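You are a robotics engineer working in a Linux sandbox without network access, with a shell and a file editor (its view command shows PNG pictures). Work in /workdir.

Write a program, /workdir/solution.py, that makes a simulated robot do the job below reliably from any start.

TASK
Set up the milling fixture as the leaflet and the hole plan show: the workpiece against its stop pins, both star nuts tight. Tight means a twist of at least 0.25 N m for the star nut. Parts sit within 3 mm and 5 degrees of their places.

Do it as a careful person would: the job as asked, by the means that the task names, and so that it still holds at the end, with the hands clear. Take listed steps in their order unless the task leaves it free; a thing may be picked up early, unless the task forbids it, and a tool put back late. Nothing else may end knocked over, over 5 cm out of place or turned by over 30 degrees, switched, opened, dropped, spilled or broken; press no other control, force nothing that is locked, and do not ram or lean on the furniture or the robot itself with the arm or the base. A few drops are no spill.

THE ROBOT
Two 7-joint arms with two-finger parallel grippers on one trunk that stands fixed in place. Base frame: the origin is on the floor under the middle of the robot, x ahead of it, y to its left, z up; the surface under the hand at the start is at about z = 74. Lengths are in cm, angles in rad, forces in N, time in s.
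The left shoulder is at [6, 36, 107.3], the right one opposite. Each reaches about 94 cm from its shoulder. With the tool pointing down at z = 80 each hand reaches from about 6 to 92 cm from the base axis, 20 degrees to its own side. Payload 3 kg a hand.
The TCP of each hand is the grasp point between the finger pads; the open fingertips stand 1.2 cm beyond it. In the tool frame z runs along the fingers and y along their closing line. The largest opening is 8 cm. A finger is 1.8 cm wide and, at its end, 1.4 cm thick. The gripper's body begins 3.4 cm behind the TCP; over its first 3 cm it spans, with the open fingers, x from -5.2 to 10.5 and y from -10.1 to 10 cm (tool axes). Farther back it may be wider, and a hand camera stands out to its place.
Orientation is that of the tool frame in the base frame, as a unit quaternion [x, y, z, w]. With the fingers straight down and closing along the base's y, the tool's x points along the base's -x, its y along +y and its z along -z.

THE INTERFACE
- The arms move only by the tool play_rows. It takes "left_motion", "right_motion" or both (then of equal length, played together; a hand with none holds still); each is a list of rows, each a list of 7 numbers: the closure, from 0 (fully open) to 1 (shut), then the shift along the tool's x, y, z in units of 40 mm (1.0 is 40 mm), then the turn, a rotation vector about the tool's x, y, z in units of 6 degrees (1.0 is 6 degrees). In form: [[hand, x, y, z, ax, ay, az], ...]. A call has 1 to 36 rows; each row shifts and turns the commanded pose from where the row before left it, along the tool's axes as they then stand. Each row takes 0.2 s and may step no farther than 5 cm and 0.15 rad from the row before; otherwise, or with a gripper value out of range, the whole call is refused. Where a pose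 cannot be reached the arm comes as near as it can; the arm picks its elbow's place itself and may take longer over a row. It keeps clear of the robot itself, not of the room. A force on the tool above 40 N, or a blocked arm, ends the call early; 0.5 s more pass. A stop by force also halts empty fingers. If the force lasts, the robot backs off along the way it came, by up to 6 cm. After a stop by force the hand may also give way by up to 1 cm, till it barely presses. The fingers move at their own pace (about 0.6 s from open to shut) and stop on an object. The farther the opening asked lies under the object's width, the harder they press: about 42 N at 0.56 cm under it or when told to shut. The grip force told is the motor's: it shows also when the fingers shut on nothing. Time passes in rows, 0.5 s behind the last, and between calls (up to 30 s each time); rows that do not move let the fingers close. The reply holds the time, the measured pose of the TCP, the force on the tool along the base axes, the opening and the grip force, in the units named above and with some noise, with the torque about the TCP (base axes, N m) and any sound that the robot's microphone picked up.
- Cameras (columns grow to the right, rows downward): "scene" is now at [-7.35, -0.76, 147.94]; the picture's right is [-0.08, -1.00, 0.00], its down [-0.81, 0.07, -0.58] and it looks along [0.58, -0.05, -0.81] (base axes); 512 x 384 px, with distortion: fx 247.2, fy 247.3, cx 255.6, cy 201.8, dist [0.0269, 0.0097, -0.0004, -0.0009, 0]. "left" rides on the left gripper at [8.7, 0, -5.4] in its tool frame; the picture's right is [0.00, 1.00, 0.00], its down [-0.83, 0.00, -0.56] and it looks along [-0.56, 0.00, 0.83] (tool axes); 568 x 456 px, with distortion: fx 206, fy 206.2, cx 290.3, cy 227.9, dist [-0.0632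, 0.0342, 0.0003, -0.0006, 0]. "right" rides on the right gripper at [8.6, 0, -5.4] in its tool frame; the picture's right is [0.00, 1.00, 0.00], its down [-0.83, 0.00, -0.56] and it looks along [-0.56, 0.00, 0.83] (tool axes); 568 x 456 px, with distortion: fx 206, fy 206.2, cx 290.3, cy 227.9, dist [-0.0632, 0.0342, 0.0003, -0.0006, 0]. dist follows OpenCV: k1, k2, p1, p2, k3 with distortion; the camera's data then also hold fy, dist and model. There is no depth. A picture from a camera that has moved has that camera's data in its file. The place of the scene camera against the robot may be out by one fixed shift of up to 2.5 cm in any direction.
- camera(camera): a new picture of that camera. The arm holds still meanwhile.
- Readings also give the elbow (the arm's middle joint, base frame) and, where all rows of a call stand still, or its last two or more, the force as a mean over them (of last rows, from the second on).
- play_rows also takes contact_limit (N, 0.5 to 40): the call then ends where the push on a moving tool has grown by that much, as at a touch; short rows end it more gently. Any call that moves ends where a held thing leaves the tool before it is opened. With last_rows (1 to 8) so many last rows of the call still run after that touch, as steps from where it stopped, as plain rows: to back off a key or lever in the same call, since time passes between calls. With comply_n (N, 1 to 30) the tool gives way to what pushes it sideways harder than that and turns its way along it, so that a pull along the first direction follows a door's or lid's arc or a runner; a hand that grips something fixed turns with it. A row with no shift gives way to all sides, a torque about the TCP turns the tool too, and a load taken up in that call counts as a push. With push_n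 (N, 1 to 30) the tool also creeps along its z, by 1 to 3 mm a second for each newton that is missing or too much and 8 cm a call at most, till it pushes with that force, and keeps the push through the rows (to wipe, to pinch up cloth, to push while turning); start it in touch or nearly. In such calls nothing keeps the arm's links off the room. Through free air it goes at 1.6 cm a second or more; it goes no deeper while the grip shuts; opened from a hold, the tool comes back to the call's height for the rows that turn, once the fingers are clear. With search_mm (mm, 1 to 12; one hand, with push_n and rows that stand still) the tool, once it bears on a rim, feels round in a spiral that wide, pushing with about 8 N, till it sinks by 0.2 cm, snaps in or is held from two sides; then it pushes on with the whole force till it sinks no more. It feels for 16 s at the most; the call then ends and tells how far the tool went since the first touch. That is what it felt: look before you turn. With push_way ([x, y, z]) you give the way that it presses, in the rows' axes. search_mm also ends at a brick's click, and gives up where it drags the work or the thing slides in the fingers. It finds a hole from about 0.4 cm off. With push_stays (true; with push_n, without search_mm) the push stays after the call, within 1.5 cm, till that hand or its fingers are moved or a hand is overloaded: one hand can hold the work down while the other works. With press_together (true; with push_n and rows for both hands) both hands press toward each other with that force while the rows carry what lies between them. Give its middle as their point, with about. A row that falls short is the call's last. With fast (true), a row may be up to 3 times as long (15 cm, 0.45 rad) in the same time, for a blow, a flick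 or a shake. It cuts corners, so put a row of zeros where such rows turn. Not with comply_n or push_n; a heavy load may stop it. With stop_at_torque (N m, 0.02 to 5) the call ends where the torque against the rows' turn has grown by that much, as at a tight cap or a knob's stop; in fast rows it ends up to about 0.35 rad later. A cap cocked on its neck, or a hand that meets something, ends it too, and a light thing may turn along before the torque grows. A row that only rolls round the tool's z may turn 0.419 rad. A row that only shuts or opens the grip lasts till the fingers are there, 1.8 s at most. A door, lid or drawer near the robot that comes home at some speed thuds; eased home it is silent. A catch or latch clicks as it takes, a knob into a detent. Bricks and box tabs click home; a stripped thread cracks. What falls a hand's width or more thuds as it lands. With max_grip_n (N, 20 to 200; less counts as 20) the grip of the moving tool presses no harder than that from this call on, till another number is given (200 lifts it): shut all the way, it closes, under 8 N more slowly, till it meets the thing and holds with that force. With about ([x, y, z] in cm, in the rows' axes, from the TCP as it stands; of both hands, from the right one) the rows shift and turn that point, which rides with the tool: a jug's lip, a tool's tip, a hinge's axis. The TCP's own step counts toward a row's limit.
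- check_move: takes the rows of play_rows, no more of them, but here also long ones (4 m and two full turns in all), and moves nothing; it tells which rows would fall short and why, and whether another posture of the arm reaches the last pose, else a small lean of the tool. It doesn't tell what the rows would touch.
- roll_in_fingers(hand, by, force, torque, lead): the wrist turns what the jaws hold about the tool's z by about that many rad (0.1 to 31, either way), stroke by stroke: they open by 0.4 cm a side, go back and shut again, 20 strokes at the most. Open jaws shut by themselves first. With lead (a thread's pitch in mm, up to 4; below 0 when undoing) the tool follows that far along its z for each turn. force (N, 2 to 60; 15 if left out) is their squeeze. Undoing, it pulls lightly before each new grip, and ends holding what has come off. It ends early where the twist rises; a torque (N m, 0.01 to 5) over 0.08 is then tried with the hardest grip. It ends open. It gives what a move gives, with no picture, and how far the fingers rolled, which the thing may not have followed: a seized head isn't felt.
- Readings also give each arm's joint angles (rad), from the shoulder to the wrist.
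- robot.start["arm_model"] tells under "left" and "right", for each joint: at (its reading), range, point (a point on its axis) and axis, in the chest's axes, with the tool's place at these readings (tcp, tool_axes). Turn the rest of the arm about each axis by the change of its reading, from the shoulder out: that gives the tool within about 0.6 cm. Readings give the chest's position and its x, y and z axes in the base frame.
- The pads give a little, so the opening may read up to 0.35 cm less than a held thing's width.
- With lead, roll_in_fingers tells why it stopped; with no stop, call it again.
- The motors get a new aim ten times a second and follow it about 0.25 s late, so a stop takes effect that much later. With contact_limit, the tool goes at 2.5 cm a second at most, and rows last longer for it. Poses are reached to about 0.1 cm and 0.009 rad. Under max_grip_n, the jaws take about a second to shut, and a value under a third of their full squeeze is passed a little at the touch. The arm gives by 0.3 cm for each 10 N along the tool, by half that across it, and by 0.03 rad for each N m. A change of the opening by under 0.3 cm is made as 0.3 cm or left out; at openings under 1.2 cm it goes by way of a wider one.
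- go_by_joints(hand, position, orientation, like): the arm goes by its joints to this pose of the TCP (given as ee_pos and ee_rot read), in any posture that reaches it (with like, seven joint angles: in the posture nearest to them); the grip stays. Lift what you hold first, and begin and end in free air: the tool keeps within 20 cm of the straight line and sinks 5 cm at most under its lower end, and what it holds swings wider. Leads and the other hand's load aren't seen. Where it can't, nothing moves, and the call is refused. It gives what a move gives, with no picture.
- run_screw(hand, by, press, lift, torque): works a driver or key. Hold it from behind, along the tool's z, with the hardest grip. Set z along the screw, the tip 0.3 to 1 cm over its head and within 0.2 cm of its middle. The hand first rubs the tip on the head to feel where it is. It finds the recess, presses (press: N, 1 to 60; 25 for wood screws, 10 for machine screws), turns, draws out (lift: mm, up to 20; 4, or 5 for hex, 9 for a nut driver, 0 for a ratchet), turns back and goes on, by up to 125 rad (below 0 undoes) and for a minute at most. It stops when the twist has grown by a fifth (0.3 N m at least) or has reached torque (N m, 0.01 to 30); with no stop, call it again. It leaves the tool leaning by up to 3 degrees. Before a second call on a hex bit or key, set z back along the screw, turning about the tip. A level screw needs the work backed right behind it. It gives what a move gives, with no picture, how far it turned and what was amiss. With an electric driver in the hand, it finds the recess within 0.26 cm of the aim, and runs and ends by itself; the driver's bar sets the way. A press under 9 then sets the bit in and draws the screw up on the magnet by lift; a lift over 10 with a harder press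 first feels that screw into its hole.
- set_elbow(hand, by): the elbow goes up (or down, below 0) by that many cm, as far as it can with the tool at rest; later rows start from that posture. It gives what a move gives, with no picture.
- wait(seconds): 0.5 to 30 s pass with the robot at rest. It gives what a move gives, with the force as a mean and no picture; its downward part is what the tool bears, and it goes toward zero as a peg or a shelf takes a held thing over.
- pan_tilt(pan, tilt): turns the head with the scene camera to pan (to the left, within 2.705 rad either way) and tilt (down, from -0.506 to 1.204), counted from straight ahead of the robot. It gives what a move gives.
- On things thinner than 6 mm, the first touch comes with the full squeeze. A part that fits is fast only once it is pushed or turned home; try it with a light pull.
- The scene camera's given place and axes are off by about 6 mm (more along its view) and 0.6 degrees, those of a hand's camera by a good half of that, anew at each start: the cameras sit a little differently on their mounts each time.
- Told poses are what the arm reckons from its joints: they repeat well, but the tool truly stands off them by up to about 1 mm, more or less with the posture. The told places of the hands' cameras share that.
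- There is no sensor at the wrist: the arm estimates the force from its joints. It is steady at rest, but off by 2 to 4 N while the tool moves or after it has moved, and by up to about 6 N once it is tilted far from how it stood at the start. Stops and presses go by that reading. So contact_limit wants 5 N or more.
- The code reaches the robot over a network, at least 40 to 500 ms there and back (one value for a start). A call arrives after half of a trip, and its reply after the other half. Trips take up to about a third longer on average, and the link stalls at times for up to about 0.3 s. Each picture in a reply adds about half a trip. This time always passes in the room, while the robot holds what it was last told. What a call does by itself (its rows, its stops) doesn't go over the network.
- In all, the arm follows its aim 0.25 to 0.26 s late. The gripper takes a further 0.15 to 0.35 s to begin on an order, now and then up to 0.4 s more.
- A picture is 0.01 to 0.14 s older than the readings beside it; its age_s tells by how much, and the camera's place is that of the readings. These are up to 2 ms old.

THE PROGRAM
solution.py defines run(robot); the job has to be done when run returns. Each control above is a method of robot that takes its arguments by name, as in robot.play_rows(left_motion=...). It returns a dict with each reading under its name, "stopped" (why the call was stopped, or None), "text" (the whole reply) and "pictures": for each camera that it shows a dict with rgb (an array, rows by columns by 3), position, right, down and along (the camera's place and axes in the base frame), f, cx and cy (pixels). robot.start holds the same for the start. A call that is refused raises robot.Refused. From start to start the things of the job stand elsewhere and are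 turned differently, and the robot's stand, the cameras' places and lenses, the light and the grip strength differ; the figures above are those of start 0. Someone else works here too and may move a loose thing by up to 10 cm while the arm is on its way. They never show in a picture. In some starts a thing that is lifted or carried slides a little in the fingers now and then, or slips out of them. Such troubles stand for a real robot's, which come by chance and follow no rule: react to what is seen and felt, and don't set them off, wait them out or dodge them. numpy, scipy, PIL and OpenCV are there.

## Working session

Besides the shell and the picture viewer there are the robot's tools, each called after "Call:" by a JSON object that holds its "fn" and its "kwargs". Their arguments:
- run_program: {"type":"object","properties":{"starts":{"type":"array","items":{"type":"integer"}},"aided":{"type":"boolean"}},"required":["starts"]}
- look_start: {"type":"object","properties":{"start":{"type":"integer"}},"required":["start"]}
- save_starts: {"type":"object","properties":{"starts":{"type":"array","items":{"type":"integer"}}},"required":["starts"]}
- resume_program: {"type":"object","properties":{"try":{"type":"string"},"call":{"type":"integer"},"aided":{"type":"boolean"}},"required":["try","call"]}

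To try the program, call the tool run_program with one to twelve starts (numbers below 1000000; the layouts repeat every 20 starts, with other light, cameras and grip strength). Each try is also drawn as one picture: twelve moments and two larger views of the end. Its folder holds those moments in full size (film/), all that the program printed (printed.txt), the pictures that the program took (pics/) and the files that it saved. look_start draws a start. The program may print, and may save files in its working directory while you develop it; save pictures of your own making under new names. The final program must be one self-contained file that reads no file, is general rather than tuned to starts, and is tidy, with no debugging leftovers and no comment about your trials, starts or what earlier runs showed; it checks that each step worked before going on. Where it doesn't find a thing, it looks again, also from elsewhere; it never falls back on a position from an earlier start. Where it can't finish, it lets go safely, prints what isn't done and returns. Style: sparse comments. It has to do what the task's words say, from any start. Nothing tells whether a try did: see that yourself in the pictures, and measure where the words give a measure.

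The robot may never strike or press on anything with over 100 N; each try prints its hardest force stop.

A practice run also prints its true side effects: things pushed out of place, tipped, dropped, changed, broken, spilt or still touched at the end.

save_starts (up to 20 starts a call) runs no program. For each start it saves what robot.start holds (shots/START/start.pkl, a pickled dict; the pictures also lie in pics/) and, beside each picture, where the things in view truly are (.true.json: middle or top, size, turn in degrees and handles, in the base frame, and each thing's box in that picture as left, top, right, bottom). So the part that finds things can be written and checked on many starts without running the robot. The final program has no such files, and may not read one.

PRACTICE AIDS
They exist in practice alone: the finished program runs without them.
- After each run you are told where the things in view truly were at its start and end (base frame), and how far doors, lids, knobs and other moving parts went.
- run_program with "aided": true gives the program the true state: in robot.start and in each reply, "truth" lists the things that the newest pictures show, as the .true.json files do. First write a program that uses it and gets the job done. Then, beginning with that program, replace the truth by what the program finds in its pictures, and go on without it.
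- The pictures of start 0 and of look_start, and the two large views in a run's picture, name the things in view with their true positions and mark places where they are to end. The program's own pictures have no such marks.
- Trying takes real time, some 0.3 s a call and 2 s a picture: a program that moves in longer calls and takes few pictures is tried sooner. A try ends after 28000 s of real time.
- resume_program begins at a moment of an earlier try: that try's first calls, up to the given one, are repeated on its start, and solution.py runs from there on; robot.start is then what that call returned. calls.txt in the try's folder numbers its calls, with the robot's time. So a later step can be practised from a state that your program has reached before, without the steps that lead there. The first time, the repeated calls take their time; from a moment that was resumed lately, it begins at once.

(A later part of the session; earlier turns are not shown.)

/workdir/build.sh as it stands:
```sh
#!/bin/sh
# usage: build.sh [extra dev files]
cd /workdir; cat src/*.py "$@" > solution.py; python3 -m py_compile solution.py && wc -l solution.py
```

Call:
{"fn": "run_program", "kwargs": {"starts": [143,148,154,159,161,166]}}

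```text
start 143: the program ran to its end; ended at 1343 s after 591 calls; force stops 0; side effects: none; picture: runs/032_start143/film.png
truly, at the start (base frame, cm): rest pad middle [64.4, 34.4, 75.3], turned 13.0 degrees; rest pad middle [37.3, 15.8, 75.3], turned 56.0 degrees; rest pad middle [38.6, 29.5, 75.3], turned 147.0 degrees; stop pin middle [61.7, 40.1, 75.9], turned 27.0 degrees; stop pin middle [50.7, 27.2, 76.4], turned -90.0 degrees; stop pin middle [67.7, 20.3, 75.9], turned 24.0 degrees; heel post middle [37.2, 42.4, 76.3], turned -15.0 degrees; heel post middle [37.0, 10.9, 76.3], turned 110.0 degrees; datum ball middle [45.0, 35.1, 76.5], turned -92.0 degrees; tool setter middle [63.5, 21.1, 75.3], turned -90.0 degrees; aluminium workpiece middle [44.9, -27.6, 75.7], turned 122.0 degrees; strap clamp middle [66.9, -23.8, 74.6], turned -87.0 degrees; thick washer middle [41.2, 5.2, 74.4], turned 143.0 degrees; strap clamp middle [58.4, -40.2, 74.6], turned -69.0 degrees; thick washer middle [51.9, -40.4, 74.4], turned -68.0 degrees; star nut middle [55.8, -23.7, 75.1], turned -144.0 degrees
truly, at the end (base frame, cm): rest pad middle [52.5, 0.0, 76.0], turned 13.0 degrees; rest pad middle [55.5, -6.0, 76.0], turned 41.0 degrees; stop pin middle [52.5, 9.1, 76.7], turned 27.0 degrees; stop pin middle [58.5, 6.0, 76.6], turned -105.0 degrees; stop pin middle [58.5, -6.0, 76.7], turned 58.0 degrees; heel post middle [55.5, -11.9, 77.0], turned -89.0 degrees; heel post middle [55.5, 12.0, 77.0], turned 110.0 degrees; datum ball middle [61.5, 12.1, 77.2], turned -77.0 degrees; tool setter middle [49.5, -9.0, 77.4], turned -60.0 degrees; aluminium workpiece middle [54.7, 0.1, 79.1], turned -90.0 degrees; strap clamp middle [55.5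, -9.3, 79.8], turned -90.0 degrees; thick washer middle [55.5, 9.0, 80.8], turned 157.0 degrees; strap clamp middle [55.5, 9.3, 79.8], turned 90.0 degrees; thick washer middle [55.5, -9.0, 80.8], turned -68.0 degrees; star nut middle [55.5, 9.0, 82.3], turned -122.0 degrees; star nut middle [55.5, -9.0, 82.3], turned -148.0 degrees
the washer is not where it was; trying again
TEST: tightening broken off; trying again
TEST: tightening broken off; trying again

start 148: the program ran to its end; ended at 1602 s after 755 calls; force stops 0; side effects: none; picture: runs/032_start148/film.png
truly, at the start (base frame, cm): rest pad middle [52.7, 39.9, 75.3], turned -24.0 degrees; rest pad middle [62.7, 15.8, 75.3], turned -64.0 degrees; rest pad middle [30.2, 15.3, 75.3], turned -11.0 degrees; stop pin middle [27.8, 37.4, 75.9], turned 170.0 degrees; stop pin middle [28.2, 22.3, 75.9], turned 174.0 degrees; stop pin middle [52.7, 32.7, 75.0], turned 90.0 degrees; heel post middle [28.0, 27.6, 76.3], turned 59.0 degrees; heel post middle [55.9, 24.5, 76.3], turned -177.0 degrees; datum ball middle [56.6, 30.4, 76.5], turned -88.0 degrees; tool setter middle [57.3, 35.9, 76.7], turned 139.0 degrees; aluminium workpiece middle [30.7, -32.5, 75.7], turned -119.0 degrees; strap clamp middle [43.8, -20.4, 74.6], turned -139.0 degrees; thick washer middle [31.7, -20.5, 74.4], turned 14.0 degrees; strap clamp middle [45.9, -55.0, 74.6], turned -106.0 degrees; thick washer middle [27.3, -4.9, 74.4], turned 138.0 degrees; star nut middle [57.8, -36.8, 75.1], turned 96.0 degrees
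truly, at the end (base frame, cm): rest pad middle [45.5, -6.0, 76.0], turned -63.0 degrees; stop pin middle [48.5, 6.0, 76.6], turned 153.0 degrees; stop pin middle [42.5, 9.0, 76.7], turned 52.0 degrees; stop pin middle [48.5, -6.0, 76.7], turned 9.0 degrees; heel post middle [45.5, -12.0, 77.0], turned 14.0 degrees; datum ball middle [51.5, 12.0, 77.2], turned -166.0 degrees; tool setter middle [39.5, -9.0, 77.4], turned -86.0 degrees; aluminium workpiece middle [44.7, 0.1, 79.1], turned -90.0 degrees; strap clamp middle [45.4, -9.3, 79.8], turned -90.0 degrees; thick washer middle [45.4, -9.0, 80.8], turned 15.0 degrees; strap clamp middle [45.5, 9.2, 79.8], turned 89.0 degrees; star nut middle [45.5, 9.0, 82.3], turned 119.0 degrees; star nut middle [45.5, -9.0, 82.3], turned 31.0 degrees; pin stand middle [43.1, 32.2, 75.0], turned -89.0 degrees
the rest pad slipped out; trying again
the stop pin is not seen in its place; trying again
the stop pin slipped out; trying again
the stop pin is not where it was; trying again
the hand met something on its way; trying again
there was no open place for the stop pin; trying again
the washer slipped out; trying again
TEST: tightening broken off; trying again
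TEST: tightening broken off; trying again

start 154: the program ran to its end; ended at 1301 s after 630 calls; force stops 0; side effects: none; picture: runs/032_start154/film.png
truly, at the start (base frame, cm): rest pad middle [77.6, 12.8, 75.3], turned 175.0 degrees; rest pad middle [79.7, 35.8, 75.3], turned -95.0 degrees; rest pad middle [56.7, -9.7, 75.3], turned -97.0 degrees; stop pin middle [65.7, 21.8, 76.4], turned -90.0 degrees; stop pin middle [65.7, 12.2, 76.4], turned -90.0 degrees; stop pin middle [76.0, 19.1, 75.9], turned 108.0 degrees; heel post middle [53.0, 28.3, 76.3], turned -60.0 degrees; heel post middle [53.5, 11.4, 76.3], turned 82.0 degrees; datum ball middle [76.4, 6.4, 76.5], turned -21.0 degrees; tool setter middle [57.4, 22.0, 76.7], turned 161.0 degrees; aluminium workpiece middle [62.4, -50.1, 75.7], turned -97.0 degrees; strap clamp middle [61.4, -37.7, 74.6], turned -4.0 degrees; thick washer middle [55.2, -55.2, 74.4], turned 129.0 degrees; strap clamp middle [80.4, -57.3, 74.6], turned 80.0 degrees; thick washer middle [80.0, -46.8, 74.4], turned 22.0 degrees; star nut middle [72.9, -48.1, 75.1], turned -11.0 degrees
truly, at the end (base frame, cm): rest pad middle [67.5, -15.0, 76.0], turned -155.0 degrees; stop pin middle [67.5, -6.0, 76.6], turned -117.0 degrees; heel post middle [70.5, -27.0, 77.0], turned -60.0 degrees; heel post middle [70.5, -3.0, 77.0], turned 81.0 degrees; datum ball middle [76.5, -3.0, 77.2], turned 145.0 degrees; tool setter middle [64.5, -24.0, 77.4], turned 161.0 degrees; aluminium workpiece middle [69.7, -14.9, 79.1], turned -90.0 degrees; strap clamp middle [70.5, -5.7, 79.8], turned 89.0 degrees; thick washer middle [70.4, -6.1, 80.8], turned 132.0 degrees; strap clamp middle [70.5, -24.4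, 79.8], turned -89.0 degrees; thick washer middle [70.4, -24.0, 80.8], turned 22.0 degrees; star nut middle [70.5, -6.0, 82.3], turned 16.0 degrees; star nut middle [70.5, -24.0, 82.3], turned 70.0 degrees
the stop pin slipped out; trying again
the stop pin is not seen in its place; trying again
the stop pin is not where it was; trying again
TEST: tightening broken off; trying again
TEST: tightening broken off; trying again
the datum ball slipped out; trying again

start 159: the program ran to its end; ended at 1297 s after 603 calls; force stops 0; side effects: none; picture: runs/032_start159/film.png
truly, at the start (base frame, cm): rest pad middle [33.3, -7.6, 75.3], turned -71.0 degrees; rest pad middle [27.4, -7.8, 75.3], turned 44.0 degrees; rest pad middle [30.3, 1.7, 75.3], turned 53.0 degrees; stop pin middle [37.3, 34.2, 75.9], turned -179.0 degrees; stop pin middle [41.1, 10.5, 76.4], turned -96.0 degrees; stop pin middle [55.3, 23.5, 75.9], turned -21.0 degrees; heel post middle [34.7, 16.2, 76.3], turned -148.0 degrees; heel post middle [48.5, 31.4, 76.3], turned 24.0 degrees; datum ball middle [32.0, 25.5, 76.5], turned -99.0 degrees; tool setter middle [25.8, -21.4, 76.7], turned 46.0 degrees; aluminium workpiece middle [33.7, -51.6, 75.7], turned 87.0 degrees; strap clamp middle [56.0, -54.6, 74.6], turned 18.0 degrees; thick washer middle [58.6, -15.7, 74.4], turned 23.0 degrees; thick washer middle [32.3, -24.9, 74.4], turned 84.0 degrees; star nut middle [44.6, -51.7, 75.1], turned 80.0 degrees; star nut middle [42.5, -63.8, 75.1], turned -10.0 degrees
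truly, at the end (base frame, cm): rest pad middle [45.5, -9.0, 76.0], turned -12.0 degrees; rest pad middle [42.5, -15.0, 76.0], turned 118.0 degrees; stop pin middle [42.5, -6.0, 76.6], turned -50.0 degrees; heel post middle [45.5, -3.0, 77.0], turned -148.0 degrees; heel post middle [45.5, -27.0, 77.0], turned -65.0 degrees; datum ball middle [51.5, -3.0, 77.2], turned 59.0 degrees; tool setter middle [39.5, -24.0, 77.4], turned -119.0 degrees; aluminium workpiece middle [44.7, -14.9, 79.1], turned -90.0 degrees; strap clamp middle [45.5, -5.6, 79.8], turned 90.0 degrees; thick washer middle [45.5, -5.9, 80.8], turned 23.0 degrees; strap clamp middle [45.5, -24.2, 79.8], turned -88.0 degrees; thick washer middle [45.5, -24.0, 80.8], turned 85.0 degrees; star nut middle [45.5, -24.0, 82.3], turned 102.0 degrees; star nut middle [45.5, -6.0, 82.3], turned 23.0 degrees
the rest pad slipped out; trying again
the rest pad is not seen in its place; trying again
the stop pin is not where it was; trying again
TEST: tightening broken off; trying again
TEST: tightening broken off; trying again
the datum ball slipped out; trying again

start 161: the program ran to its end; ended at 1114 s after 515 calls; force stops 1, the hardest at 40 N; side effects: none; picture: runs/032_start161/film.png
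truly, at the start (base frame, cm): rest pad middle [30.8, 24.7, 75.3], turned -5.0 degrees; rest pad middle [30.4, -7.7, 75.3], turned 69.0 degrees; rest pad middle [32.4, 17.2, 75.3], turned 108.0 degrees; stop pin middle [40.7, 36.4, 75.9], turned -9.0 degrees; stop pin middle [37.6, 15.1, 76.4], turned 54.0 degrees; stop pin middle [46.3, 17.0, 76.4], turned -90.0 degrees; heel post middle [50.1, 34.4, 76.3], turned -121.0 degrees; heel post middle [35.2, 10.5, 76.3], turned 98.0 degrees; datum ball middle [25.8, -0.8, 76.5], turned -174.0 degrees; tool setter middle [52.2, 15.0, 76.7], turned -152.0 degrees; aluminium workpiece middle [35.3, -38.0, 75.7], turned -179.0 degrees; strap clamp middle [27.1, -22.6, 74.6], turned 27.0 degrees; thick washer middle [51.6, -38.3, 74.4], turned 69.0 degrees; strap clamp middle [33.3, -58.4, 74.6], turned -81.0 degrees; thick washer middle [29.5, -47.3, 74.4], turned 104.0 degrees; star nut middle [37.8, -45.9, 75.1], turned -8.0 degrees
truly, at the end (base frame, cm): rest pad middle [42.5, -15.0, 76.0], turned 33.0 degrees; stop pin middle [48.5, -21.0, 76.7], turned 43.0 degrees; stop pin middle [42.5, -5.9, 76.7], turned 89.0 degrees; heel post middle [45.5, -27.0, 77.0], turned 149.0 degrees; heel post middle [45.5, -3.0, 77.0], turned 98.0 degrees; datum ball middle [51.5, -3.0, 77.2], turned 36.0 degrees; tool setter middle [39.5, -24.0, 77.4], turned -33.0 degrees; aluminium workpiece middle [44.7, -14.9, 79.1], turned -90.0 degrees; strap clamp middle [45.4, -24.3, 79.8], turned -90.0 degrees; thick washer middle [45.5, -5.9, 80.8], turned 70.0 degrees; strap clamp middle [45.4, -5.7, 79.8], turned 90.0 degrees; thick washer middle [45.5, -23.9, 80.8], turned 104.0 degrees; star nut middle [45.5, -24.0, 82.3], turned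 -120.0 degrees; star nut middle [45.5, -6.0, 82.3], turned 98.0 degrees
the rest pad is not where it was; trying again
TEST: tightening broken off; trying again
TEST: tightening broken off; trying again

start 166: the program ran to its end; ended at 1131 s after 509 calls; force stops 0; side effects: none; picture: runs/032_start166/film.png
truly, at the start (base frame, cm): rest pad middle [73.1, 32.9, 75.3], turned 51.0 degrees; rest pad middle [75.4, 37.5, 75.3], turned 108.0 degrees; rest pad middle [70.6, 9.2, 75.3], turned 162.0 degrees; stop pin middle [53.1, 36.1, 75.9], turned -151.0 degrees; stop pin middle [55.1, 16.4, 75.9], turned -37.0 degrees; stop pin middle [66.3, 22.0, 76.4], turned -90.0 degrees; heel post middle [49.4, -4.1, 76.3], turned 175.0 degrees; heel post middle [49.8, 25.5, 76.3], turned -27.0 degrees; datum ball middle [47.8, 7.1, 76.5], turned -146.0 degrees; tool setter middle [48.1, 35.3, 76.7], turned 20.0 degrees; aluminium workpiece middle [51.8, -50.2, 75.7], turned 144.0 degrees; strap clamp middle [50.8, -27.3, 74.6], turned 61.0 degrees; thick washer middle [56.4, -38.1, 74.4], turned -72.0 degrees; strap clamp middle [67.2, -30.7, 74.6], turned -36.0 degrees; thick washer middle [70.3, -55.0, 74.4], turned 153.0 degrees; star nut middle [67.1, -38.5, 75.1], turned 1.0 degrees
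truly, at the end (base frame, cm): rest pad middle [62.5, -10.0, 76.0], turned 141.0 degrees; stop pin middle [68.5, -4.0, 76.6], turned -166.0 degrees; stop pin middle [68.6, -16.0, 76.7], turned 81.0 degrees; stop pin middle [62.5, -1.0, 76.6], turned 45.0 degrees; heel post middle [65.5, 2.0, 77.0], turned 157.0 degrees; heel post middle [65.6, -22.0, 77.0], turned -27.0 degrees; datum ball middle [71.5, 2.0, 77.2], turned -86.0 degrees; tool setter middle [59.5, -19.0, 77.4], turned 80.0 degrees; aluminium workpiece middle [64.7, -10.0, 79.1], turned 90.0 degrees; strap clamp middle [65.5, -0.6, 79.8], turned 89.0 degrees; thick washer middle [65.5, -18.9, 80.8], turned -68.0 degrees; strap clamp middle [65.5, -19.2, 79.8], turned -87.0 degrees; thick washer middle [65.5, -0.9, 80.8], turned 152.0 degrees; star nut middle [65.5, -19.0, 82.3], turned 28.0 degrees; star nut middle [65.5, -1.0, 82.3], turned 27.0 degrees
the stop pin slipped out; trying again
TEST: tightening broken off; trying again
TEST: tightening broken off; trying again
```

```bash
cd /workdir && cp dev/final_v1.py solution.py; for s in 143 148 154 159 161 166; do echo "== $s"; grep -nE "tighten|roll_in|TEST|at_goal.*star nut|> pick.*star" runs/032_start$s/log.txt | cut -c1-215 | sed -E "s/\{.*lead:1.25\}//" | head -30; done | head -75
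```

```text
== 143
263: 700.4 > pick right <star nut [55.64 -23.62 74.04] t0 h36 s0.85 e0.86r> grip([0.00 0.00 2.35] c0.00 u0) <star nut [55.64 -23.62 74.04] t0 h96 s0.00 e0.00> 2.93
274: 789.1      roll_in_fingers right  (55.51 9.06 84.31) (-0.60 -1.40 -0.30) w 5.24  fingers rolled:18.675 strokes:7
275:!! TEST: tightening broken off; trying again
282: 821.9   at_goal False <star nut [55.38 9.11 81.65] t1 h40 s0.78 e0.79> [-0.02 0.02 0.39]
283: 821.9 > pick right <star nut [55.38 9.11 81.65] t1 h40 s0.78 e0.79> grip([0.00 0.00 2.35] c0.00 u0) <star nut [55.38 9.11 81.65] t1 h160 s0.00 e0.00> 2.91
287: 845.6 > tighten right
288: 921.0      roll_in_fingers right  (55.52 8.99 83.57) (0.80 -0.90 -0.60) w 5.33 the twist at the wrist rose to the torque asked for fingers rolled:18.151 strokes:8
290: 925.1   at_goal True <star nut [55.35 9.05 81.26] t0 h57 s0.79 e0.81> [-0.04 -0.03 0.00]
291: 925.1   at_goal True <star nut [55.35 9.05 81.26] t0 h57 s0.79 e0.81> [-0.04 -0.03 0.00]
293: 925.1 > pick right <star nut [65.23 -33.54 74.03] t0 h62 s0.48 e0.74r> grip([0.00 0.00 2.35] c0.00 u0) <star nut [65.23 -33.54 74.03] t0 h2 s0.00 e0.00> 2.92
304:1018.0      roll_in_fingers right  (55.51 -9.03 84.07) (-0.90 0.40 -0.10) w 5.33  fingers rolled:17.628 strokes:7
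305:1083.0      roll_in_fingers right  (55.54 -8.97 83.85) (-0.20 -0.10 0.00) w 5.24  fingers rolled:15.708 strokes:6
306:!! TEST: tightening broken off; trying again
312:1115.8   at_goal True <star nut [55.38 -8.92 81.26] t0 h69 s0.82 e0.82> [-0.01 -0.00 0.01]
313:1115.8 > pick right <star nut [55.38 -8.92 81.26] t0 h69 s0.82 e0.82> grip([0.00 0.00 2.35] c0.00 u0) <star nut [55.38 -8.92 81.26] t0 h129 s0.00 e0.00> 2.61
317:1137.7 > tighten right
318:1155.2      roll_in_fingers right  (55.50 -9.03 83.65) (-0.60 -1.10 -0.60) w 5.33 the twist at the wrist rose to the torque asked for fingers rolled:3.351 strokes:3
320:1159.1   at_goal True <star nut [55.35 -8.91 81.26] t0 h32 s0.80 e0.82> [-0.05 0.02 0.00]
321:1159.1   at_goal True <star nut [55.35 -8.91 81.26] t0 h32 s0.80 e0.82> [-0.05 0.02 0.00]
== 148
453:1094.1 > pick right <star nut [57.76 -36.95 74.01] t0 h36 s0.56 e0.84r> grip([0.00 0.00 2.35] c0.00 u0) <star nut [57.76 -36.95 74.01] t0 h156 s0.00 e0.00> 2.93
464:1181.3      roll_in_fingers right  (45.49 8.95 83.91) (1.40 0.10 -4.70) w 5.23  fingers rolled:19.722 strokes:7
465:!! TEST: tightening broken off; trying again
473:1209.4   at_goal False <star nut [45.50 8.88 81.65] t1 h39 s0.84 e0.84> [-0.02 -0.02 0.42]
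474:1209.4 > pick right <star nut [45.50 8.88 81.65] t1 h39 s0.84 e0.84> grip([0.00 0.00 2.35] c0.00 u0) <star nut [45.50 8.88 81.65] t1 h159 s0.00 e0.00> 2.94
478:1231.1 > tighten right
479:1305.8      roll_in_fingers right  (45.48 8.99 83.67) (-1.40 -1.20 -2.30) w 5.33 the twist at the wrist rose to the torque asked for fingers rolled:17.244 strokes:8
481:1309.0   at_goal True <star nut [45.50 8.89 81.23] t0 h-1 s0.81 e0.83> [0.00 -0.03 0.00]
482:1309.0   at_goal True <star nut [45.50 8.89 81.23] t0 h-1 s0.81 e0.83> [0.00 -0.03 0.00]
484:1309.0 > pick right <star nut [44.31 -32.21 74.03] t0 h68 s0.65 e0.87r> grip([0.00 0.00 2.35] c0.00 u0) <star nut [44.31 -32.21 74.03] t0 h128 s0.00 e0.00> 2.95
495:1395.2      roll_in_fingers right  (45.48 -8.96 84.04) (2.20 -1.00 -1.20) w 5.33  fingers rolled:19.024 strokes:7
496:1459.9      roll_in_fingers right  (45.49 -9.04 83.77) (-1.30 -1.30 -1.00) w 5.23  fingers rolled:15.708 strokes:6
497:!! TEST: tightening broken off; trying again
504:1486.8   at_goal True <star nut [45.50 -9.10 81.29] t1 h49 s0.84 e0.85> [-0.03 -0.02 0.06]
505:1486.8 > pick right <star nut [45.50 -9.10 81.29] t1 h49 s0.84 e0.85> grip([0.00 0.00 2.35] c0.00 u0) <star nut [45.50 -9.10 81.29] t1 h169 s0.00 e0.00> 2.65
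509:1506.0 > tighten right
510:1522.2      roll_in_fingers right  (45.47 -9.00 83.51) (0.10 -0.20 -0.90) w 5.33 the twist at the wrist rose to the torque asked for fingers rolled:1.937 strokes:3
512:1525.5   at_goal True <star nut [45.49 -9.09 81.23] t0 h31 s0.81 e0.83> [-0.02 -0.01 0.00]
513:1525.5   at_goal True <star nut [45.49 -9.09 81.23] t0 h31 s0.81 e0.83> [-0.02 -0.01 0.00]
== 154
298: 670.2 > pick right <star nut [72.90 -48.11 73.98] t0 h50 s0.63 e0.82r> grip([0.00 0.00 2.35] c0.00 u0) <star nut [72.90 -48.11 73.98] t0 h50 s0.00 e0.00> 2.94
309: 757.3      roll_in_fingers right  (70.48 -5.94 83.87) (-0.20 1.20 -0.60) w 5.22  fingers rolled:18.151 strokes:7
310:!! TEST: tightening broken off; trying again
318: 785.5   at_goal False <star nut [70.41 -6.05 81.64] t1 h25 s0.72 e0.76> [-0.01 -0.02 0.45]
319: 785.5 > pick right <star nut [70.41 -6.05 81.64] t1 h25 s0.72 e0.76> grip([0.00 0.00 2.35] c0.00 u0) <star nut [70.41 -6.05 81.64] t1 h145 s0.00 e0.00> 2.94
323: 804.7 > tighten right
324: 880.6      roll_in_fingers right  (70.46 -5.95 83.47) (-0.90 0.30 -0.30) w 5.22 the twist at the wrist rose to the torque asked for fingers rolled:18.588 strokes:8
326: 884.1   at_goal True <star nut [70.43 -6.03 81.19] t0 h16 s0.72 e0.74> [-0.03 0.00 -0.00]
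327: 884.1   at_goal True <star nut [70.43 -6.03 81.19] t0 h16 s0.72 e0.74> [-0.03 0.00 -0.00]
329: 884.1 > pick right <star nut [77.59 -66.61 73.98] t0 h46 s0.56 e0.81r> grip([0.00 0.00 2.35] c0.00 u0) <star nut [77.59 -66.61 73.98] t0 h-14 s0.00 e0.00> 2.93
340: 970.5      roll_in_fingers right  (70.46 -23.95 83.89) (0.20 0.50 -1.50) w 5.22  fingers rolled:17.453 strokes:7
341:1034.7      roll_in_fingers right  (70.46 -23.92 83.51) (-1.10 1.20 -0.80) w 5.25  fingers rolled:15.708 strokes:6
342:!! TEST: tightening broken off; trying again
349:1062.4   at_goal True <star nut [70.41 -24.05 81.25] t1 h64 s0.72 e0.73> [-0.02 -0.00 0.06]
350:1062.4 > pick right <star nut [70.41 -24.05 81.25] t1 h64 s0.72 e0.73> grip([0.00 0.00 2.35] c0.00 u0) <star nut [70.41 -24.05 81.25] t1 h124 s0.00 e0.00> 2.64
354:1081.7 > tighten right
355:1099.2      roll_in_fingers right  (70.47 -23.97 83.47) (0.30 1.40 -0.60) w 5.33 the twist at the wrist rose to the torque asked for fingers rolled:3.351 strokes:3
357:1102.7   at_goal True <star nut [70.45 -24.01 81.19] t0 h11 s0.72 e0.74> [-0.01 0.02 0.00]
358:1102.7   at_goal True <star nut [70.45 -24.01 81.19] t0 h11 s0.72 e0.74> [-0.01 0.02 0.00]
== 159
301: 708.2 > pick right <star nut [42.59 -63.77 74.00] t0 h50 s0.64 e0.83r> grip([0.00 0.00 2.35] c0.00 u0) <star nut [42.59 -63.77 74.00] t0 h-10 s0.00 e0.00> 2.93
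312: 793.5      roll_in_fingers right  (45.51 -5.99 84.18) (0.30 -0.30 1.10) w 5.33  fingers rolled:16.406 strokes:6
313:!! TEST: tightening broken off; trying again
321: 820.2   at_goal False <star nut [45.62 -5.88 81.68] t1 h65 s0.78 e0.80> [0.01 0.03 0.46]
322: 820.2 > pick right <star nut [45.62 -5.88 81.68] t1 h65 s0.78 e0.80> grip([0.00 0.00 2.35] c0.00 u0) <star nut [45.62 -5.88 81.68] t1 h125 s0.00 e0.00> 2.94
326: 840.5 > tighten right
327: 912.0      roll_in_fingers right  (45.50 -6.03 83.50) (-0.80 -1.00 -0.20) w 5.23  fingers rolled:19.722 strokes:7
328: 937.4      roll_in_fingers right  (45.51 -5.96 83.52) (0.60 -0.10 -0.10) w 5.23 the twist at the wrist rose to the torque asked for fingers rolled:0.82 strokes:2
330: 940.6   at_goal True <star nut [45.60 -5.95 81.22] t0 h23 s0.75 e0.77> [0.01 0.00 -0.00]
331: 940.6   at_goal True <star nut [45.60 -5.95 81.22] t0 h23 s0.75 e0.77> [0.01 0.00 -0.00]
333: 940.6 > pick right <star nut [44.66 -51.73 74.00] t0 h80 s0.68 e0.83r> grip([0.00 0.00 2.35] c0.00 u0) <star nut [44.66 -51.73 74.00] t0 h80 s0.00 e0.00> 2.93
344:1018.8      roll_in_fingers right  (45.54 -23.98 84.04) (-0.20 -0.80 -0.80) w 5.33  fingers rolled:16.057 strokes:6
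345:1088.0      roll_in_fingers right  (45.40 -23.99 83.99) (0.00 -0.50 -1.70) w 5.23  fingers rolled:15.708 strokes:6
346:!! TEST: tightening broken off; trying again
```

```bash
cd /workdir && grep -n -B14 -A6 "no open place" runs/032_start148/log.txt | cut -c1-230; grep -h -B7 "not seen in its place" runs/032_start1{48,54,59}/log.txt | cut -c1-220
```

```text
263-          <datum ball [56.80 30.27 74.11] t4 h-1 s0.46 e0.64>
264- 650.9 > pick left <stop pin [52.16 30.72 75.06] t90 h60 s0.61 e0.64r> grip([-0.09 0.00 0.44] c-0.03 u1) <stop pin [52.16 30.72 75.06] t90 h-30 s0.00 e0.00> 0.39
265- 662.8   track (#109) <stop pin [52.22 30.72 75.06] t90 h61 s0.44 e0.57r>
266- 667.6   track (#109 #110) None
267- 668.9   shut_on R(y-29 l15) 0.88 <stop pin [-0.14 -0.00 0.44] t105 h-180 s0.00 e0.00> <stop pin [-0.15 -0.00 0.37] t104 h-180 s0.00 e0.13>
268- 668.9 > hand_over left
269- 674.6   slide #112 [0.07 0.04 0.15] -0.44 0.58 SLID [0.07 0.00 0.15] -0.44 0.58
270- 685.9      play_rows right {contact_limit:7.00} (37.50 -3.24 88.39) (2.90 -1.60 -0.50) w 3.65 stopped in row 3 (right hand): the force on the tool changed
271- 687.0      play_rows right {contact_limit:7.00} (37.48 -3.23 88.21) (2.90 -1.00 -2.50) w 3.65 stopped in row 2 (right hand): the force on the tool changed
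272- 694.1 > swing_to [30.00 -64.00 98.31]
273- 696.3      go_by_joints right {position:(30.00 -64.05 98.23) orientation:(0.00 1.00 0.00 0.00) like:(-0.86 -0.30 0.00 2.60 0.00 0.80 -0.86)} (30.01 -64.06 98.23) (-0.10 -0.70 -2.10) w 3.65 
274-!! the hand met something on its way; trying again
275- 696.3 > set_down left <stop pin [48.50 -6.08 74.73] t0 h-90 s0.00 e0.00>
276- 699.9      play_rows left {contact_limit:7.00} (37.55 1.98 77.73) (1.10 -0.20 0.50) w 0.88 stopped in row 14 (left hand): the force on the tool changed
277:!! there was no open place for the stop pin; trying again
278- 703.5 > hunt [37.51 1.91 83.60] stop pin
279- 709.0 > swing_to [30.00 64.00 98.31]
280- 713.9      go_by_joints left {position:(30.00 64.05 98.39) orientation:(0.00 1.00 0.00 0.00) like:(-0.86 -0.30 0.00 2.60 0.00 0.80 -0.86)} (29.99 64.06 98.42) (0.20 -1.20 -0.80) w 2.98 
281- 727.7 > swing_to [30.00 64.00 98.31]
282- 732.6      go_by_joints left {position:(30.00 64.05 98.39) orientation:(0.00 1.00 0.00 0.00) like:(-0.86 -0.30 0.00 2.60 0.00 0.80 -0.86)} (29.98 64.04 98.38) (-1.30 1.00 -2.20) w 8.00 
283- 753.6   follow_plate [45.50 -0.08 76.23] -1.57
 478.8   drift #81 [0.01 0.03 0.01]
 481.6   slide #82 [-0.01 0.00 -0.02] -0.04 0.70
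 481.6   drift #82 [0.01 0.04 0.01]
 486.1      play_rows left {contact_limit:7.00} (48.51 5.98 78.54) (-0.80 -0.40 -1.30) w 2.04 stopped in row 10 (left hand): the force on the tool changed
 486.1   lower <stop pin [48.49 5.94 74.74] t0 h0 s0.00 e0.00> R(y0 l26) q (-0.18 0.78 0.75 1.99 -0.35 0.98 0.77)
 489.4   drift #83 [0.03 0.02 0.02]
 489.4   at_goal False <stop pin [48.49 5.90 74.73] t0 h-90 s0.27 e0.28> [-0.02 -0.02 0.00]
!! the stop pin is not seen in its place; trying again
--
 260.1   drift #47 [-0.03 -0.03 0.01]
 263.8   slide #48 [0.00 0.02 0.04] -1.00 0.52
 263.8   drift #48 [-0.00 -0.04 0.01]
 267.9      play_rows left {contact_limit:7.00} (67.50 -6.05 78.38) (-1.00 0.80 0.60) w 2.04 stopped in row 11 (left hand): the force on the tool changed
 267.9   lower <stop pin [67.45 -6.04 74.73] t0 h165 s0.00 e0.00> R(y165 l15) q (-0.07 1.21 0.91 1.45 -1.31 0.85 -2.14)
 271.1   drift #49 [-0.01 -0.03 0.02]
 271.1   at_goal False <stop pin [67.44 -6.08 74.69] t0 h-89 s0.22 e0.23> [-0.02 -0.05 0.00]
!! the stop pin is not seen in its place; trying again
--
 267.6   drift #45 [-0.02 0.04 0.00]
 271.1   slide #46 [0.07 0.02 0.09] -0.09 0.21
 271.1   drift #46 [-0.04 0.04 0.01]
 274.7      play_rows right {contact_limit:7.00} (45.54 -20.76 77.58) (0.00 0.20 1.70) w 1.66 stopped in row 11 (right hand): the force on the tool change
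 274.7   lower <rest pad [45.50 -20.83 74.75] t0 h90 s0.00 e0.00> R(y90 l0) q (0.55 0.34 -0.13 2.61 0.24 0.20 -1.38)
 278.4   drift #47 [-0.02 0.03 0.00]
 278.4   at_goal False <rest pad [45.43 -21.23 74.71] t0 h-89 s0.00 e0.35> [-0.17 -0.28 -0.00]
!! the rest pad is not seen in its place; trying again
```

```bash
cd /workdir && ./build.sh && cp solution.py dev/final_v2.py && diff dev/final_v1.py solution.py; python3 -m pyflakes solution.py 2>&1 | head; grep -nE "open\(|pickle|truth|TEST|DROP" solution.py; awk 'length>160' solution.py | wc -l; ls runs | sed 's/.*start//' | sort -n | uniq | tail -5 | tr '\n' ' '
```

```text
1662 solution.py
595c595
<         self.loose, self.placed, self.plate_checked = [], [], False
---
>         self.loose, self.placed, self.doubted, self.plate_checked = [], [], [], False
700c700,701
<             return cKDTree(self.obstacles()).query(part.cloud)[0].min() < 0.6
---
>             itself = next(filter(part.overlaps, self.loose), None)
>             return cKDTree(self.obstacles(itself)).query(part.cloud)[0].min() < 0.6
721c722
<         """Parts of the wanted shapes in a region, at rest in any way on these levels; a weak fit is nudged and tried again."""
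---
>         """Parts of the wanted shapes in a region, at rest on these levels; a weak fit is nudged, a lying pin tried end for end."""
732a734,735
>                     if fits[0].score > SURE and shape in PINS and tilt == LYING:
>                         fits.append(self.settle(fits[0].moved(turn=rz(math.pi)), views))
735a739,743
>     def rank(self, part):
>         """How far a reading is believed; one on which the fingers have missed counts for less."""
>         misses = sum(norm(q.centre - part.centre) < 0.8 and q.R[:, 2] @ part.R[:, 2] > 0.8 for q in self.doubted)
>         return part.score * part.sharp * part.shape.radius ** 0.4 * (1.0 if part.resting else 0.8) * 0.7 ** misses
> 
749c757
<             for part in sorted(found, key=lambda q: -q.score * q.sharp * q.shape.radius ** 0.4):
---
>             for part in sorted(found, key=self.rank, reverse=True):
1181c1189
<         self.bench, self.surveys, self.misses = None, 0, 0
---
>         self.bench, self.surveys, self.misses, self.tight = None, 0, 0, False
1381a1390
>         bench.doubted.append(seen)
1382a1392
>         bench.doubted.clear()
1511,1514c1521,1523
<     def run_down(self, arm, goal):
<         """Starts the star nut on its stud and turns it until it is tight."""
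<         self.lower(arm, goal.moved(UP * (STUD_TOP - 5.0)), 0.0, True)
<         arm.held = None
---
>     def tighten(self, arm):
>         """Turns the star nut down its stud until the twist is reached."""
>         arm.held, self.tight = None, False
1521a1531
>         self.tight = True
1528a1539,1549
>     def inspect(self, arm, goal):
>         arm.open_to(8.0)
>         view = arm.look()
>         drift = self.bench.drift(view)
>         guesses = spins(goal.moved(drift), 0.0)[:4] if goal.shape is NUT else [goal.moved(drift)]
>         seen = max((guess.fit([view], FLAT) for guess in guesses), key=lambda q: q.sharp)
>         seen.p -= drift
>         if not self.at_goal(seen, goal):
>             raise Trouble(f"the {goal.shape.name} is not seen in its place")
>         self.bench.loose.append(seen)
> 
1537c1558,1559
<             self.run_down(arm, turned)
---
>             self.lower(arm, turned.moved(UP * (STUD_TOP - 5.0)), 0.0, True)
>             self.tighten(arm)
1541,1549c1563
<         arm.open_to(8.0)
<         view = arm.look()
<         drift = self.bench.drift(view)
<         guesses = spins(goal.moved(drift), 0.0)[:4] if goal.shape is NUT else [goal.moved(drift)]
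<         seen = max((guess.fit([view], FLAT) for guess in guesses), key=lambda q: q.sharp)
<         seen.p -= drift
<         if not self.at_goal(seen, goal):
<             raise Trouble(f"the {goal.shape.name} is not seen in its place")
<         self.bench.loose.append(seen)
---
>         self.inspect(arm, goal)
1588c1602,1605
<             if grip.use == SHIFT or (part.shape is NUT and part.tilt > 0.05):
---
>             if part.shape is NUT and part.tilt < 0.12 and norm((part.centre - goal.centre)[:2]) < 0.35:
>                 self.tighten(arm)
>                 self.inspect(arm, goal)
>             elif grip.use == SHIFT or (part.shape is NUT and part.tilt > 0.05):
1602c1619
<         upset, self.surveys, self.bench.plate_checked = False, 0, False
---
>         upset, self.surveys, self.tight, self.bench.plate_checked = False, 0, False, False
1606c1623
<             if done:
---
>             if done and (self.tight or goal.shape is not NUT):
python3.13: No module named pyflakes
0
219 221 223 228 234 
```

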